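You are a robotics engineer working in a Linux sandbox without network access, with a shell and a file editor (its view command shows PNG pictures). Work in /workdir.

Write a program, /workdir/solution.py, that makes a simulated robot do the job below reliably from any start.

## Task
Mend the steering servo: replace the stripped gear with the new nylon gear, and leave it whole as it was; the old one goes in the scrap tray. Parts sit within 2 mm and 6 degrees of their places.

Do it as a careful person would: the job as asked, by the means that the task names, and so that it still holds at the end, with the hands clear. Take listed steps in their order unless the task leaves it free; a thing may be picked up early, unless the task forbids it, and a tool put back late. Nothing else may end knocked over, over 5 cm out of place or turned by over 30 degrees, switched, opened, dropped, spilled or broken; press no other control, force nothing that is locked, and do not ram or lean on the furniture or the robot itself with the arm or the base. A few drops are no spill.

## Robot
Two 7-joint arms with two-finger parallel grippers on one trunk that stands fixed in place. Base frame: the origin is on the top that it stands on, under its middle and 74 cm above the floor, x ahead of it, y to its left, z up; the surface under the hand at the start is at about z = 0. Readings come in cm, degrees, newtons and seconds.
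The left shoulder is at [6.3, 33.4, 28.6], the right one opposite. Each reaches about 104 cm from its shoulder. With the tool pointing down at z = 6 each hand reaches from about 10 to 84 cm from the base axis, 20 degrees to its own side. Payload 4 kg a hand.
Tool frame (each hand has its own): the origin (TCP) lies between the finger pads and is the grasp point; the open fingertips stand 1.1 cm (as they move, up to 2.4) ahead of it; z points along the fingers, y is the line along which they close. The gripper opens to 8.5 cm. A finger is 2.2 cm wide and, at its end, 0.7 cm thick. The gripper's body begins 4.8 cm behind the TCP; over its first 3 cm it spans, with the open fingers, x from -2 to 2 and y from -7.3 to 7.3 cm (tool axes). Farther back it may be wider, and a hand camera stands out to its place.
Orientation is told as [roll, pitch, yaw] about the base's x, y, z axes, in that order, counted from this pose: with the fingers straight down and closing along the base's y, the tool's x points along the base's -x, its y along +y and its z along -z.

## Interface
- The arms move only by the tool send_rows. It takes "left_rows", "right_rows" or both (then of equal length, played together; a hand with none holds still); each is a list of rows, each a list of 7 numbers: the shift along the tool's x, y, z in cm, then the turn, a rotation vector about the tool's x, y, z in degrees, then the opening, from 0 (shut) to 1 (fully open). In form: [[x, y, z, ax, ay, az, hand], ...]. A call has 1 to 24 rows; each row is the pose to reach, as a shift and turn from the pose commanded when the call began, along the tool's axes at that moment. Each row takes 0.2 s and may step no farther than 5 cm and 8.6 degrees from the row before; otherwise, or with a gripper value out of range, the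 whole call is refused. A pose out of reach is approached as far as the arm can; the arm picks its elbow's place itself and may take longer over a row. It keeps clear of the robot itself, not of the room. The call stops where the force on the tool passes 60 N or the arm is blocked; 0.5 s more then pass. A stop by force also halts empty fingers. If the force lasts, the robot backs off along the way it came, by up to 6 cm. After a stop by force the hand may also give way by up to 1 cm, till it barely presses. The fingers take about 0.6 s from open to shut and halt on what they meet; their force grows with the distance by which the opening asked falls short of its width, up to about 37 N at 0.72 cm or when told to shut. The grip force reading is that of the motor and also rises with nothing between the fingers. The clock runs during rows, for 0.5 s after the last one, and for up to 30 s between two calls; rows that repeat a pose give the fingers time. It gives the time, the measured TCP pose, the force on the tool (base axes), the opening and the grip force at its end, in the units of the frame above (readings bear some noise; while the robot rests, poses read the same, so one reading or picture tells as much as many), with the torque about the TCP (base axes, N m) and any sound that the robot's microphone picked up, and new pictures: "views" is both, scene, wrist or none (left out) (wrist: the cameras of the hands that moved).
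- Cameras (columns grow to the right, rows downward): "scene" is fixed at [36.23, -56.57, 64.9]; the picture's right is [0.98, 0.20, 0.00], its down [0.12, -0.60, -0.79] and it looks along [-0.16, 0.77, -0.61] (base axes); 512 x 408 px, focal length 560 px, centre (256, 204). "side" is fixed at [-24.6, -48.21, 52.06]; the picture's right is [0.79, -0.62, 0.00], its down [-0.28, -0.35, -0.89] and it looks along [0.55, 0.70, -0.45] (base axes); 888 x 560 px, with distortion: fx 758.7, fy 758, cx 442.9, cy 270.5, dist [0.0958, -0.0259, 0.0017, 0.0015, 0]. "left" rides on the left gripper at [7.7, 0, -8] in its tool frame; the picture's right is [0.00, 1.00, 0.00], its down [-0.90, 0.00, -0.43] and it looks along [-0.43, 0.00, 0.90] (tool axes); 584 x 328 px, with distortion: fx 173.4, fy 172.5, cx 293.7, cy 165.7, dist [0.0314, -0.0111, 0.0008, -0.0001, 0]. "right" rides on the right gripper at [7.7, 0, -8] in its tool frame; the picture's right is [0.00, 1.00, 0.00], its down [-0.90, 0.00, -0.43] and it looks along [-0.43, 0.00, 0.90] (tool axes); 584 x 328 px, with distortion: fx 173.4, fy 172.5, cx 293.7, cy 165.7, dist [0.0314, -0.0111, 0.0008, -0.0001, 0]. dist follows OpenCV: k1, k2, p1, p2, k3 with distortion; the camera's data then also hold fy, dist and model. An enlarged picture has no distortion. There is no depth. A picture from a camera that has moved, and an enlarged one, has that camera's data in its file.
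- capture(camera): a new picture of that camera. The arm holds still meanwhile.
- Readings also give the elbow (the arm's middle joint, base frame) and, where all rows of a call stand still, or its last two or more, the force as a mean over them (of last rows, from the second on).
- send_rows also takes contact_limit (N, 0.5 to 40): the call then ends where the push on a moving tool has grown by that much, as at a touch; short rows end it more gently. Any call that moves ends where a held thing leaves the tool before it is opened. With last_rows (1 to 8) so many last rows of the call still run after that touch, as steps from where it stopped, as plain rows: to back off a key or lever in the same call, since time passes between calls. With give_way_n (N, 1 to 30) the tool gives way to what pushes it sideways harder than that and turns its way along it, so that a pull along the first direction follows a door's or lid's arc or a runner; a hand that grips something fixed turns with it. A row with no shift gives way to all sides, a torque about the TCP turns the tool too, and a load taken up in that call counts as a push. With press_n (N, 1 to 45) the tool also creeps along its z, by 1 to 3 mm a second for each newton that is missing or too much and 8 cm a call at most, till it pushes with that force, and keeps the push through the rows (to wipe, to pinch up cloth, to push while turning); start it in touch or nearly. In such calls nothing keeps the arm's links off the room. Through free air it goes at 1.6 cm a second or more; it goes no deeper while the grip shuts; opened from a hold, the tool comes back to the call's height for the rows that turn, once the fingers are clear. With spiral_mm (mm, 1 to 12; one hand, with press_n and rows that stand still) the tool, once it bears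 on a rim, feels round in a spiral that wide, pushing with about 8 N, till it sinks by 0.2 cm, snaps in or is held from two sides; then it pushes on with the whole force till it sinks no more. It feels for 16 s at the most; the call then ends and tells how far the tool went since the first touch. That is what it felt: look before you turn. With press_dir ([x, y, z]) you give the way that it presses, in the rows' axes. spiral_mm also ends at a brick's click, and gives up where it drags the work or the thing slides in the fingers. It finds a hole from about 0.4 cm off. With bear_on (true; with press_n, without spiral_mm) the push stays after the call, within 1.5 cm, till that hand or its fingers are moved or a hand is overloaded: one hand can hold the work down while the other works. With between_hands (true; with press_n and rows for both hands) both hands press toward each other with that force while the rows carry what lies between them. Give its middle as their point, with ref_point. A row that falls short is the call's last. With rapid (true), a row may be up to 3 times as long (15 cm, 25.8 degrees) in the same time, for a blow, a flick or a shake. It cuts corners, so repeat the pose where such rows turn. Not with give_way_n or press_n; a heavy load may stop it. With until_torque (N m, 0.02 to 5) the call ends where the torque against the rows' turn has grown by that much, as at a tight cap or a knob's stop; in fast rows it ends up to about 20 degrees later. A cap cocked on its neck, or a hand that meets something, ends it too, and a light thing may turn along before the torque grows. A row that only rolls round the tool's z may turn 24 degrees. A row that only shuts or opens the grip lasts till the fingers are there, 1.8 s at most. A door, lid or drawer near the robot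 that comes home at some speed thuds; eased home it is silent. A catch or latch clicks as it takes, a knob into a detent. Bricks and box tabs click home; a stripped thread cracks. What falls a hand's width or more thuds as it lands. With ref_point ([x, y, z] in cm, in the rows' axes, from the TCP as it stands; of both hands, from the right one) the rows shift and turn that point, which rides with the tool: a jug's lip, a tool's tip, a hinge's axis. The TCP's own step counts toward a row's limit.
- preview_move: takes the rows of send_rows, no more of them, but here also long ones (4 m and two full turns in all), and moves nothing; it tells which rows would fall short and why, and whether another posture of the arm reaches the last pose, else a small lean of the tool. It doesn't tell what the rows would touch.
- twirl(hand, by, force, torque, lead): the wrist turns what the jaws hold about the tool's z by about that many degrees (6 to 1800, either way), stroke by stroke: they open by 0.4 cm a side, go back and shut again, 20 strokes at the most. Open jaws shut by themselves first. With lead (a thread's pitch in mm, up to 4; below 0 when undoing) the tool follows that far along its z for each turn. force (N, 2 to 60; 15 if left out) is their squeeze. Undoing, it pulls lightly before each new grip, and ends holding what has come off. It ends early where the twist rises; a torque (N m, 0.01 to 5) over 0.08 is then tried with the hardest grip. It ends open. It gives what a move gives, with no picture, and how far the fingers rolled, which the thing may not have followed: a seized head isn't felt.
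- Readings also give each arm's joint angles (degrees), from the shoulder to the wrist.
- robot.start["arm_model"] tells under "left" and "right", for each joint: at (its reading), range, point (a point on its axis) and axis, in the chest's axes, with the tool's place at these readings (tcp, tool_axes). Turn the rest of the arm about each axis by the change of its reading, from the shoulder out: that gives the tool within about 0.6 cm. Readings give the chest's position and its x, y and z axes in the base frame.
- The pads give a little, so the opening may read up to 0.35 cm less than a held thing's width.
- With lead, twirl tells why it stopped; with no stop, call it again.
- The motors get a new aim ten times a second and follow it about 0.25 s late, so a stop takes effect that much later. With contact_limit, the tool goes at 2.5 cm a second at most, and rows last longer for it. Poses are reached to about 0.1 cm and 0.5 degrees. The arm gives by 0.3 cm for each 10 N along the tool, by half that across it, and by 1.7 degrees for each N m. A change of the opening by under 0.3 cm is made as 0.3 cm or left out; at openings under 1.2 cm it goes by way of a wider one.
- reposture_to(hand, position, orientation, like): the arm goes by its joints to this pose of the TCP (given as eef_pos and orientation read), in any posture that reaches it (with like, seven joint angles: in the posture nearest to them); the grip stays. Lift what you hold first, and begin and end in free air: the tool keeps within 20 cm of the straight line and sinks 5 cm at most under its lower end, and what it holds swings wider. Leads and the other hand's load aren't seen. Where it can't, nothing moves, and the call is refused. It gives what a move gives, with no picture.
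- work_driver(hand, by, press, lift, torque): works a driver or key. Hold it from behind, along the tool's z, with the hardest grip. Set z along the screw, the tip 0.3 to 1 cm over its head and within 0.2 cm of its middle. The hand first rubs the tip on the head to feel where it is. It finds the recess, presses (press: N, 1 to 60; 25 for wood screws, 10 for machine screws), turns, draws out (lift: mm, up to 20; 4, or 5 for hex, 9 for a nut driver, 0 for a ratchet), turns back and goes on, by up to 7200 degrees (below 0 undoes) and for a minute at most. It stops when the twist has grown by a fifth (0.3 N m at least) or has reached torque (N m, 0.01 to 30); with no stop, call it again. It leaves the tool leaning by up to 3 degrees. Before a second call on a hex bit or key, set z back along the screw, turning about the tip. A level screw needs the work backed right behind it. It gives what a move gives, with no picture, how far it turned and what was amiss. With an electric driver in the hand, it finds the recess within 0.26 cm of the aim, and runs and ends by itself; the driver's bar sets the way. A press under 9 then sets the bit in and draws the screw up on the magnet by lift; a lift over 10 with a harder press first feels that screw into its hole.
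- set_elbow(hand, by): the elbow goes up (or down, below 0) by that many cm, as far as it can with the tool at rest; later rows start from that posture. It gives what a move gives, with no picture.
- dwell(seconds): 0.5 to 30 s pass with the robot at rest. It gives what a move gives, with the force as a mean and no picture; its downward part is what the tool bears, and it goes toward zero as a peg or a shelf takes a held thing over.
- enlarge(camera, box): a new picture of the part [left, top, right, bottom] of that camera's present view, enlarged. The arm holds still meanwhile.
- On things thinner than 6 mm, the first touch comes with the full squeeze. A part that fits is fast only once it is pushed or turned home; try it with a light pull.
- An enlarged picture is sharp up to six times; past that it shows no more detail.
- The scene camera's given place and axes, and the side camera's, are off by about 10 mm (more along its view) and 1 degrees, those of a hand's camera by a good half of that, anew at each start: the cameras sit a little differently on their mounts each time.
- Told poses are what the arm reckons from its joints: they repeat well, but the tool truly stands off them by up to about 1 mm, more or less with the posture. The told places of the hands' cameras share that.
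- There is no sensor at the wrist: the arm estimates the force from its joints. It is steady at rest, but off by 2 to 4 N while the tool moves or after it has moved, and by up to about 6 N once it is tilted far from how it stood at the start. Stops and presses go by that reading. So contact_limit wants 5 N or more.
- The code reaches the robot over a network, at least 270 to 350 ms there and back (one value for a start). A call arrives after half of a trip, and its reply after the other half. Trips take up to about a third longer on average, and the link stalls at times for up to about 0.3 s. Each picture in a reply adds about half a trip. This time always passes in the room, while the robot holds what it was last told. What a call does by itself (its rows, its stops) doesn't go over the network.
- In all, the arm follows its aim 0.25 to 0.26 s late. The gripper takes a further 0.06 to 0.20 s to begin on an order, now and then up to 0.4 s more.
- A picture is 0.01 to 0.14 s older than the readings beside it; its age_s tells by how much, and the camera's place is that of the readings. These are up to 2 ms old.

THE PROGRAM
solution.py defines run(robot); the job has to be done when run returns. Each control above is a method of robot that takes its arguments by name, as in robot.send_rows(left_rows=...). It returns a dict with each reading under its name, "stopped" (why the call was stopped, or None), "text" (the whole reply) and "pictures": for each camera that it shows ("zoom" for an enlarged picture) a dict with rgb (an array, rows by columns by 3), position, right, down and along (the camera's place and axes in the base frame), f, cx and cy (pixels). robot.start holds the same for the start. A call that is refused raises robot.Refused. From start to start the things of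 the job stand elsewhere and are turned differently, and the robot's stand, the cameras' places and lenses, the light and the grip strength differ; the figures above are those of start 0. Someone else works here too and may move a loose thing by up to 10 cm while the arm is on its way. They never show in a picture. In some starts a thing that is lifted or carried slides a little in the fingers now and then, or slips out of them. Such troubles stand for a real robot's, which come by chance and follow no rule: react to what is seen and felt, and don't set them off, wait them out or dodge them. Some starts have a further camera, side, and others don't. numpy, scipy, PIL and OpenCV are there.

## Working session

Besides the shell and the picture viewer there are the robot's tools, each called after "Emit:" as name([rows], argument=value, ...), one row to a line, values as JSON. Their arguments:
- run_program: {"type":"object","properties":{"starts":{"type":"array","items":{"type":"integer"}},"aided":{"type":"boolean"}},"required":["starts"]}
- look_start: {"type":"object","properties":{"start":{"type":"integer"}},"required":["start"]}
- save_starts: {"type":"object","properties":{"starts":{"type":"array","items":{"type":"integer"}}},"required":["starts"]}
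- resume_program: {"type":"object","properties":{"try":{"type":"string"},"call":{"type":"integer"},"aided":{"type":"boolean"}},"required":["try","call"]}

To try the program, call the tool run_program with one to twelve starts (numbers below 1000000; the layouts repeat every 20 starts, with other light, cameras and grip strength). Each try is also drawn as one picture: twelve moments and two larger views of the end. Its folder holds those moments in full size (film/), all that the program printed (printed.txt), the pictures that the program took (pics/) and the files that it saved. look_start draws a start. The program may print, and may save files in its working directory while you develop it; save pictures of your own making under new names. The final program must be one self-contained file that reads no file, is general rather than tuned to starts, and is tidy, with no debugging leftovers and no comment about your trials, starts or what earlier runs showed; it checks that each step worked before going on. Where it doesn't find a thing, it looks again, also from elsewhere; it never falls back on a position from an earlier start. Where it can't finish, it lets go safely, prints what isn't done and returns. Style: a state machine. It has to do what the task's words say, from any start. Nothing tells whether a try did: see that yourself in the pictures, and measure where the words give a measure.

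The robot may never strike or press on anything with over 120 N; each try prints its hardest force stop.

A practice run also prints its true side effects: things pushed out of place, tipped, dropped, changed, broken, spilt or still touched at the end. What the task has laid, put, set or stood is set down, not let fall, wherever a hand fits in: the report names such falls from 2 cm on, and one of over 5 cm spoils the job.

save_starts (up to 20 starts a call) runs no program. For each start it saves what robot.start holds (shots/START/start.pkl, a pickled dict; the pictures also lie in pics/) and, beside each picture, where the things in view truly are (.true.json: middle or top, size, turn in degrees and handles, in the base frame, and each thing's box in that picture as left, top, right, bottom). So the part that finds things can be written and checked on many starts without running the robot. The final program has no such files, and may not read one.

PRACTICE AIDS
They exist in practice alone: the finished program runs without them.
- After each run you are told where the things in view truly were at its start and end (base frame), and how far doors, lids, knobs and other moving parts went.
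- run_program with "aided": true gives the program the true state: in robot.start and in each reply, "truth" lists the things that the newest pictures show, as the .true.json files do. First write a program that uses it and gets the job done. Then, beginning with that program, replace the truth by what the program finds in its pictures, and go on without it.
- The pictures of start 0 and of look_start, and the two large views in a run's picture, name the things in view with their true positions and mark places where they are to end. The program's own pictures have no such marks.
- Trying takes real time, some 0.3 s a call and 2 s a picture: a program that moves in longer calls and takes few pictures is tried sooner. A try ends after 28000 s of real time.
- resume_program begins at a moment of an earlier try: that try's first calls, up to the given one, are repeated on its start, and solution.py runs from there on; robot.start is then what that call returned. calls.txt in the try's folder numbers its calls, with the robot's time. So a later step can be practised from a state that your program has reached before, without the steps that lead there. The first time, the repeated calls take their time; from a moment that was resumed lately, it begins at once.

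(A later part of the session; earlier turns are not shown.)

```bash
cd /workdir && cat src/60_machine.py; cat dev/debug.py
```

```text
# ---------------------------------------------------------------------------
# The job
# ---------------------------------------------------------------------------

SURE_FIT = 0.42             # the share of a model's edges that must show in a picture
LOOK_HEIGHT = 20.0
OVERVIEW_HEIGHT = 28.0
REST_HEIGHT = 45.0
SEATED = 0.2                # a part that stops less than this short of its seat is in it
SNAP_FORCES = (26, 32, 38)
HEAVY = 5.5                 # more load than this is no loose part
MOST_SETBACKS = 25
MOST_STATES = 320


class State(Enum):
    SURVEY = auto()         # find the board, and move the other hand out of the way
    CHOOSE = auto()         # decide what comes next
    SEARCH = auto()         # find a thing whose place is not known
    CALIBRATE = auto()      # learn how the camera sits on the working hand
    PLAN = auto()           # choose the grasp and the place to go
    SWAP = auto()           # let the other hand take over the work
    APPROACH = auto()       # go over the part and measure it
    GRASP = auto()          # take it and draw it free
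    CARRY = auto()          # bring it over its place and measure that
    ALIGN = auto()          # hold it just over its place and measure it again
    LAY = auto()            # lower it till it lies on the board or in the tray
    INSERT = auto()         # or lower it onto its pin till it is seated
    SNAP = auto()           # press the cover till it snaps home
    RELEASE = auto()        # let go, and see that it is where it should be
    INSPECT = auto()        # look over the finished work
    RECOVER = auto()        # get clear after a setback
    ABANDON = auto()        # set down what is in the hand
    WITHDRAW = auto()       # take the hand away
    REPORT = auto()
    DONE = auto()


AFTER_SETBACK = {State.SURVEY: State.WITHDRAW, State.RECOVER: State.CHOOSE,
                 State.ABANDON: State.WITHDRAW, State.WITHDRAW: State.REPORT}


class Stuck(Exception):
    """The job cannot go on."""


class Repair:
    def __init__(self, robot):
        self.robot = robot
        self.bench = Bench()
        self.hand, self.other = Hand(robot, "right"), Hand(robot, "left")
        self.part = self.host = self.way = None     # what goes where (no host: the board), and how
        self.handled = set()
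        self.swaps = 0                              # since a part was last moved

    def run(self):
        state, setbacks, count = State.SURVEY, 0, 0
        while state is not State.DONE:
            count += 1
            try:
                if state is State.CHOOSE and (setbacks > MOST_SETBACKS or count > MOST_STATES):
                    raise Stuck("too many attempts")
                state = getattr(self, state.name.lower())()
            except (Setback, self.robot.Refused) as setback:
                print(f"{state.name}: {setback}")
                setbacks += 1
                state = AFTER_SETBACK.get(state, State.RECOVER)
            except Stuck as reason:
                print(f"{state.name}: {reason}")
                state = State.ABANDON

    # -- the states

    def survey(self):
        pictures = self.robot.start["pictures"]
        views = [View(pictures[name]) for name in ("right", "left", "scene", "side") if name in pictures]
        self.bench.board = next(filter(None, map(find_board, views)), None)
        for azimuth in (50, 30, 70):
            if not self.bench.board:
                point = at_height(self.hand.shoulder + 42 * heading(azimuth), REST_HEIGHT)
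                self.hand.travel(Pose.of(point, azimuth - 120), REST_HEIGHT)
                self.bench.board = find_board(self.hand.look())
        if not self.bench.board:
            raise Stuck("the repair board is nowhere to be seen")
        self.rest(self.other)
        return State.CHOOSE

    def choose(self):
        if self.bench.servo.pose and not self.hand.calibrated:
            return State.CALIBRATE
        if self.bench.lost():
            return State.SEARCH
        if not self.holding():
            self.part, self.host = self.bench.next_step()
        return State.PLAN if self.part else State.INSPECT

    def search(self):
        bench, thing = self.bench, self.bench.lost()[0]
        if thing.last_seen is not None and self.find_at(thing, thing.last_seen):
            return State.CHOOSE
        model = bench.appearance(thing)
        stations = (4, -3, None), (14, -6, 70), (-10, -4, -70), (18, -8, -70), (0, -8, 70), (-18, -6, 0)
        for x, y, twist in stations:
            self.stand(bench.board.out((x, y, 0)), OVERVIEW_HEIGHT, twist)
            view = self.hand.look()
            bench.board = find_board(view) or bench.board
            places = spots(view, bench.board, model, BOARD_TOP + 0.6 * model.height)
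            for _, point in sorted(places, key=lambda place: -bench.promise(thing, *place))[:3]:
                if self.find_at(thing, point):
                    return State.CHOOSE
        raise Stuck(f"the {thing.name} is nowhere to be seen")

    def calibrate(self):
        hand, servo = self.hand, self.bench.servo
        model, sightings, misfit = self.bench.appearance(servo), [], 0.0
        first = np.copysign(110, hand.twist(hand.aim))
        for count, twist in enumerate(np.linspace(first, -first, 5)):
            self.stand(servo.pose.pos, TRAVEL_HEIGHT + 6 * (count % 2), twist)
            view = hand.look(servo.middle, model.radius + 2)
            guesses = [servo.pose.spun(spin) for spin in (0, -3, 3)]
            fit = locate(model, view, guesses, 2.0, (1.0, 1.5))
            if fit.share > SURE_FIT:
                sightings.append((Match(model.detail, fit.pose, view, 0.05, 0.015), fit.pose))
                hand.mount, pose, misfit = solve_mount(sightings)
                servo.put(pose)
        if len(sightings) < 4 or misfit > 0.15:
            hand.mount = Pose()
            servo.lose()
            raise Setback(f"the views of the {hand.side} camera do not agree")
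        hand.calibrated = True
        return State.CHOOSE

    def plan(self):
        bench, held = self.bench, self.holding()
        self.way = bench.plan(self.hand, self.part, self.host, [self.hand])
        if not self.way and self.host and (held or self.swaps or self.host is bench.peg):
            self.host = None
            self.way = bench.plan(self.hand, self.part, None, [self.hand, self.other])
        if self.way:
            return State.CARRY if held else State.APPROACH
        if held or self.swaps > 2:
            raise Stuck(f"there is no way to move the {self.part.name}")
        return State.SWAP

    def swap(self):
        self.rest(self.hand)
        self.hand, self.other = self.other, self.hand
        self.hand.barred = []
        self.swaps += 1
        return State.CHOOSE

    def approach(self):
        hand, part = self.hand, self.part
        planned = part.pose
        self.go(self.grasp_pose(), TRAVEL_HEIGHT)
        hand.jaws(part.handling.width + JAW_PLAY)
        self.measure_with_host(part)
        if not differ(part.pose, planned) and self.grasp_pose().pos[2] < TRAVEL_HEIGHT - 7:
            hand.move(self.grasp_pose().shifted(4 * UP))
            self.measure(part)
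        return State.CHOOSE if differ(part.pose, planned) else State.GRASP

    def grasp(self):
        hand, part = self.hand, self.part
        goal, width = self.grasp_pose(), part.handling.width
        hand.move(goal.shifted(2.5 * UP), 1.0)
        if hand.sink(2.5, 0.3) and hand.pose.pos[2] > goal.pos[2] + 0.15:
            raise Setback(f"the fingers met something on their way to the {part.name}")
        hand.jaws(width - 1.0)
        self.handled.add(part)
        if abs(hand.opening - width) > 0.25:
            part.lose()
            raise Setback(f"the fingers did not close on the {part.name}")
        pose, host = part.pose, part.host
        part.put(pose, hand)
        if host and part.handling.snaps and not self.comes_free():
            part.put(pose, host)
            raise Setback(f"the {part.name} does not come free")
        hand.rise(goal.pos[2] + part.handling.entry + 0.4, 0.25)
        hand.rise(TRAVEL_HEIGHT, 1.5)
        return State.CARRY

    def carry(self):
        hand, planned = self.hand, self.berth_pose()
        self.keep_hold()
        self.go(self.set_pose() @ Pose((self.part.model.radius - 1.2, 0, 0)), TRAVEL_HEIGHT)
        self.keep_hold()
        if self.host:
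            self.measure(self.host)
        else:
            self.see_room(planned)
        self.measure(self.part)
        moved = differ(self.berth_pose(), planned, 1.5, 8.0)
        slid = differ(self.part.place.inverse(), self.way.grasp, 0.5, 5.0)
        return State.CHOOSE if moved or slid else State.ALIGN

    def align(self):
        hand, part, bench = self.hand, self.part, self.bench
        entries = {bench.servo: part.handling.entry, bench.peg: PEG_ENTRY}
        hover = (entries.get(self.host, 2.4) + 0.6) * UP
        planned = self.set_pose()
        hand.move(planned.shifted(hover), 1.5)
        self.keep_hold()
        self.measure(part)
        if differ(self.set_pose(), planned):
            raise Setback(f"the {part.name} slid in the fingers")
        hand.move(self.set_pose().shifted(hover), 0.3)
        hand.sounds = ""
        return State.INSERT if self.host in entries else State.LAY

    def lay(self):
        touched = self.hand.sink(self.gap() - 0.8, 0.3) or self.hand.sink(2.8, 0.12)
        self.keep_hold()
        if not touched or self.gap() > 0.8:
            raise Setback(f"the {self.part.name} did not come to rest in its place")
        return State.RELEASE

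    def insert(self):
        hand, part = self.hand, self.part
        snaps = part.handling.snaps and self.host is self.bench.servo
        hand.sink(self.gap() + 0.6, 0.12)
        self.keep_hold()
        if self.gap() > SEATED:
            hand.press(8)
            if self.gap() > SEATED:
                hand.press(10, spiral_mm=4)
            hand.ease_off()
            self.keep_hold()
        if self.gap() > SEATED and "snap" not in hand.sounds:
            raise Setback(f"the {part.name} stopped {self.gap():.1f} cm short of its seat")
        return State.SNAP if snaps else State.RELEASE

    def snap(self):
        for force in SNAP_FORCES:
            if "snap" not in self.hand.sounds:
                self.hand.press(force)
        self.hand.ease_off()
        if "snap" not in self.hand.sounds and self.comes_free():
            raise Setback(f"the {self.part.name} did not snap home")
        return State.RELEASE

    def release(self):
        hand, part = self.hand, self.part
        part.put(self.berth_pose(), self.host)
        hand.jaws(part.handling.width + JAW_PLAY)
        hand.rise(hand.aim.pos[2] + 2.5, 0.6)
        hand.rise(TRAVEL_HEIGHT)
        self.measure_with_host(part)
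        if self.host and part.host is not self.host:
            raise Setback(f"the {part.name} is not where it should be")
        self.swaps = 0
        return State.CHOOSE

    def inspect(self):
        bench = self.bench
        self.hand.jaws(FULL_OPENING)
        for things in ((bench.tray, bench.stripped), (bench.servo, bench.cover, bench.horn)):
            self.stand(things[0].pose.pos, TRAVEL_HEIGHT + 2)
            for thing in things:
                self.measure(thing)
        return State.CHOOSE if bench.next_step()[0] else State.WITHDRAW

    def recover(self):
        hand = self.hand
        if not self.holding():
            hand.jaws(max(hand.asked, hand.opening + JAW_PLAY * (hand.opening > hand.asked + 0.3)))
        hand.aim = hand.pose
        hand.rise(TRAVEL_HEIGHT, 0.5)
        return State.CHOOSE

    def abandon(self):
        hand = self.hand
        if self.holding():
            self.host, self.way = None, self.bench.plan(hand, self.part, None, [hand])
            if self.way:
                self.go(self.set_pose(), TRAVEL_HEIGHT)
        return State.WITHDRAW

    def withdraw(self):
        hand = self.hand
        if self.holding():
            hand.sink(hand.aim.pos[2], 0.3)
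            self.part.lose()
            hand.jaws(hand.opening + JAW_PLAY)
        hand.rise(OVERVIEW_HEIGHT, 2.0)
        return State.REPORT

    def report(self):
        undone = [f"the {part.name} is not in the {host.name}" for part, host in self.bench.ends()
                  if part.host is not host]
        print("Not done: " + "; ".join(undone) if undone else "The servo is mended.")
        return State.DONE

    # -- moving

    def grasp_pose(self):
        return self.part.pose @ self.way.grasp

    def berth_pose(self):
        if not self.host:
            return self.way.berth
        pose = self.host.pose @ self.way.berth
        return Pose.of(pose.pos, pose.yaw)

    def set_pose(self):
        return self.berth_pose() @ self.part.place.inverse()

    def gap(self):
        """How far the part in the hand is above its place."""
        return self.hand.pose.pos[2] - self.set_pose().pos[2]

    def go(self, pose, height):
        """Brings the hand over the pose, to that height."""
        goal = Pose(at_height(pose.pos, height), pose.rot)
        try:
            self.hand.travel(goal, max(self.hand.aim.pos[2], height))
        except Setback:
            self.hand.barred.append(pose)
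            raise

    def stand(self, point, height, twist=None):
        """Brings the hand over the point, or as near as it can get, for a look."""
        hand, options = self.hand, []
        twist = hand.twist(hand.aim) if twist is None else twist
        points = hand_points(FULL_OPENING)
        for offset in (vec(0, 0, 0), *(7 * heading(np.arange(0, 360, 60)))):
            place = at_height(point + offset, height)
            for roll in (twist, *range(-120, 121, 30)):
                pose = Pose.of(place, bearing(place - hand.shoulder) + roll - 180)
                cost = hand.strain(pose) + self.bench.crowding(pose.out(points), [self.part])
                options.append((cost + norm(offset) / 4 + abs(roll - twist) / 60, pose))
        for cost, pose in sorted(options, key=lambda option: option[0]):
            if cost < HOPELESS and hand.reaches(pose, hand.aim.pos[2]):
                self.go(pose, height)
                return True
        return False

    def rest(self, hand):
        """Lifts the hand and swings it away from the board, clear of the wall."""
        board, options = self.bench.board, []
        hand.rise(REST_HEIGHT)
        twist, points = np.clip(hand.twist(hand.aim), -120, 120), hand_points(FULL_OPENING)
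        for azimuth in range(-75, 76, 15):
            place = at_height(hand.shoulder + 25 * heading(azimuth), REST_HEIGHT)
            pose = Pose.of(place, azimuth + twist - 180)
            room = [self.bench.room(step.out(points)) for step in hand.route(hand.aim, pose, 5.0, 20.0)]
            if min(room) > min(room[0], 4.0) - 1.0 and room[-1] > 3.0:
                options.append((Block(BOARD_HALF, 0, 100).distance(board.into(place)), pose))
        for _, pose in sorted(options, key=lambda option: -option[0]):
            if hand.reaches(pose, REST_HEIGHT):
                return hand.move(pose)

    def holding(self):
        """Whether the part is in the hand; one that has left it is lost."""
        part = self.part
        if part and part.host is self.hand and self.hand.opening < part.handling.width - 0.4:
            part.lose()
        return bool(part) and part.host is self.hand

    def keep_hold(self):
        if not self.holding():
            raise Setback(f"the {self.part.name} left the fingers")

    def comes_free(self):
        """Pulls at the part; one that is fast to the servo is lowered again."""
        hand, start = self.hand, self.hand.aim
        hand.sounds = ""
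        hand.rise(start.pos[2] + 1.25, 0.25)
        if "pop" in hand.sounds or hand.load < HEAVY:
            return True
        hand.move(start, 0.25)
        return False

    # -- looking

    def fit(self, thing, view, guesses, radius):
        """Fits the thing to the view and notes its place; says whether it was there."""
        bench, held = self.bench, thing.host is self.hand
        model = bench.appearance(thing)
        cover = bench.solids(guesses[0].pos, [thing, *(bench.seated() if thing is bench.servo else ())])
        flat = thing in (bench.servo, bench.peg) and self.hand.calibrated
        fit = locate(model, view, guesses, radius, FLAT if flat else FREE, cover)
        pose = fit.pose
        if fit.share < SURE_FIT or bench.mistaken(thing, view, pose):
            return False
        if held:
            thing.put(pose, self.hand)
            return True
        level = bench.level(thing, pose) if thing.handling else None
        if level is not None:
            upright = Pose.of(pose.pos, pose.yaw)
            middle = thing.handling.grip * UP
            upright = upright.shifted(pose.out(middle) - upright.out(middle))
            upright = view.slid(upright, pose.out(middle), level)
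            pose = refine(model.detail, view, upright, FLAT, FINE_STAGES, cover).pose
        bench.settle(thing, pose)
        if thing.host is bench.servo and thing not in self.handled and model.round:
            thing.home = Pose.of(thing.handling.seat, thing.place.yaw)
            bench.nylon.home = bench.stripped.home
        return True

    def measure(self, thing):
        """Looks closely at a thing, where it is believed to be."""
        pose, middle = thing.pose, thing.middle
        view = self.hand.look(middle, thing.model.radius + 1.0)
        if self.fit(thing, view, [pose], 0.6):
            return
        if thing.host is self.hand:
            hinge, grip = self.hand.pose.rot[:, 1], pose.out(thing.handling.grip * UP)
            guesses = [pose.swung(angle * hinge, grip).shifted(drop * UP)
                       for angle in range(-48, 49, 8) for drop in (0, -0.5)]
            if not self.fit(thing, view, guesses, 1.5):
                raise Setback(f"the {thing.name} cannot be made out in the fingers")
        elif not self.fit(thing, view, self.bench.lying(thing, view, middle), 2.0):
            thing.lose()
            raise Setback(f"the {thing.name} is not where it was")

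    def measure_with_host(self, part):
        """Measures a part, after what it sits in; the peg cannot be seen under its gear."""
        if part.host and part.host is not self.bench.peg:
            self.measure(part.host)
        self.measure(part)

    def find_at(self, thing, point):
        if not self.stand(point, LOOK_HEIGHT):
            return False
        view = self.hand.look(point, thing.model.radius + 3.0)
        return self.fit(thing, view, self.bench.lying(thing, view, point), 2.5)

    def see_room(self, berth):
        """Makes sure that nothing has come to lie where the part is to be set down."""
        bench, step = self.bench, 0.2
        view = self.hand.look(berth.pos, self.part.model.radius + 2.0)
        view.cover = [*view.cover, *bench.solids(berth.pos)]
        half = self.part.model.corners[:, :2].max(0) + 0.5
        points = berth.out(grid(*(np.arange(-h, h, step) for h in half), 0.0))
        shown = view.clear(points.reshape(-1, 3)).reshape(points.shape[:2])
        if (~bluish(view.colours(points)))[shown].sum() * step ** 2 > 1.5:
            bench.spoilt_spots.append(berth.pos)
            raise Setback("the spot on the board is not free")


def differ(pose, other, distance=0.4, angle=4.0):
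    return norm(pose.pos - other.pos) > distance or pose.angle_to(other) > angle


def run(robot):
    Repair(robot).run()


# ---- development hooks (not part of the final program)
import time as _time, pickle as _pickle
np.set_printoptions(precision=2, suppress=True, linewidth=200)
_N = [0]; _J = [None]; _WATCH = ('scrap tray', 'repair board', 'steering servo')
def _p(pose): return 'None' if pose is None else '%s yaw %.1f tilt %.1f' % (pose.pos, pose.yaw, pose.tilt)
def _draw(model, pose, view, cover, text):
    im = view.rgb.copy()
    if pose is not None:
        p, d, idx = model.detail.seen(pose, view, cover); m = Match(model.detail, pose, view, 0.04, 0.015, cover)
        ok = set(m.index[np.abs(m.errors(pose)) < 1.2]) if len(m.index) else set()
        if len(p):
            px, n = view.normals(pose.out(p), d @ pose.rot.T)
            for q, nn, i in zip(px, n, idx):
                t = vec(nn[1], -nn[0]) * 1.2
                cv2.line(im, tuple(((q - t) * 16).astype(int)), tuple(((q + t) * 16).astype(int)), (0, 255, 0) if i in ok else (255, 0, 255), 1, cv2.LINE_AA, 4)
    cv2.putText(im, text, (4, 320), 0, 0.5, (255, 255, 0), 1)
    return im
_locate = locate
def locate(model, view, guesses, radius, slack, cover=()):
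    t = _time.process_time(); fit = _locate(model, view, guesses, radius, slack, cover); share, pose = fit.share, fit.pose; _N[0] += 1
    print('      L%03d n=%d share %.2f %s (%.1fs)' % (_N[0], len(guesses), share, _p(pose), _time.process_time() - t))
    cv2.imwrite('L%03d.jpg' % _N[0], _draw(model, pose, view, cover, '%.2f' % share)[..., ::-1])
    pl = lambda p: (p.pos, p.rot)
    bl = lambda c: [(pl(f), [(b.round, b.half, b.centre) for b in bs]) for f, bs in c]
    b = _J[0].bench
    _pickle.dump(dict(rgb=cv2.imencode('.png', view.rgb)[1], f=view.f, centre=view.centre, pose=pl(view.pose), told=pl(view.told), vcover=bl(view.cover), guesses=[pl(g) for g in guesses], radius=radius, slack=slack, cover=bl(cover), share=share, result=pose and pl(pose),
                      name=next((t.name for t in b.things if t.model is model), 'servo'), seated=[p.name for p in b.seated()], held=_J[0].part.name if _J[0].part and _J[0].part.host is _J[0].hand else None), open('L%03d.pkl' % _N[0], 'wb'))
    return fit
_solve = solve_mount
def solve_mount(s):
    r = _solve(s); print('      mount', r[0].pos, turn_vector(r[0].rot), _p(r[1]), 'misfit %.3f' % r[2]); return r
_send = Hand.send
def _dsend(self, poses, **o):
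    r = _send(self, poses, **o); t = self.reading['text']
    extra = [l for l in t.split('\n') if not l.startswith(('t:', 'left_', 'right_', 'chest')) and 'joints allow' not in l and 'stops so far' not in l]
    F = self.read('contact_force')
    if extra or o or norm(F) > 5 or not r:
        print('      send', o or '', 'at', self.pose.pos, 'err', self.pose.pos - poses[-1].pos, 'F', F, 'w', self.opening, extra or '')
    return r
Hand.send = _dsend
_reaches = Hand.reaches
def _dreach(self, goal, h):
    n = len(self.barred); r = _reaches(self, goal, h)
    if len(self.barred) > n: print('      unreachable', _p(goal))
    return r
Hand.reaches = _dreach
def _wrap_state(name):
    f = getattr(Repair, name)
    def g(self):
        _J[0] = self; t = _time.process_time()
        if name != 'choose': print('%6.1f %s %s %s -> %s' % (self.hand.reading['t'], name.upper(), self.hand.side, self.bench.lost()[0].name if name == 'search' else self.part and self.part.name, self.host and self.host.name))
        if 'truth' in self.robot.start and name not in ('choose', 'plan'):
            print('      TRUE', *['%s %s %s %s;' % (x['name'].split()[-2], x['centre'], x['yaw'], x['tilt']) for x in self.robot.capture(camera='scene')['truth'] if 'centre' in x and x['name'] in _WATCH])
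        r = f(self)
        if name == 'survey': print('      board', _p(self.bench.board), 'rest', _p(self.other.pose))
        if name == 'plan' and self.way: print('      grasp', _p(self.grasp_pose()), 'berth', _p(self.berth_pose()), 'goal', _p(self.berth_pose() @ self.way.grasp), '(%.1fs)' % (_time.process_time() - t))
        return r
    setattr(Repair, name, g)
for _s in State:
    if _s is not State.DONE: _wrap_state(_s.name.lower())
_fit = Repair.fit
def _dfit(self, thing, view, guesses, radius):
    r = _fit(self, thing, view, guesses, radius)
    if r and thing.host: print('         %s in %s: %s' % (thing.name, getattr(thing.host, 'name', 'hand'), _p(thing.place)), thing.place.lean if thing.host is self.hand else '')
    return r
Repair.fit = _dfit
```

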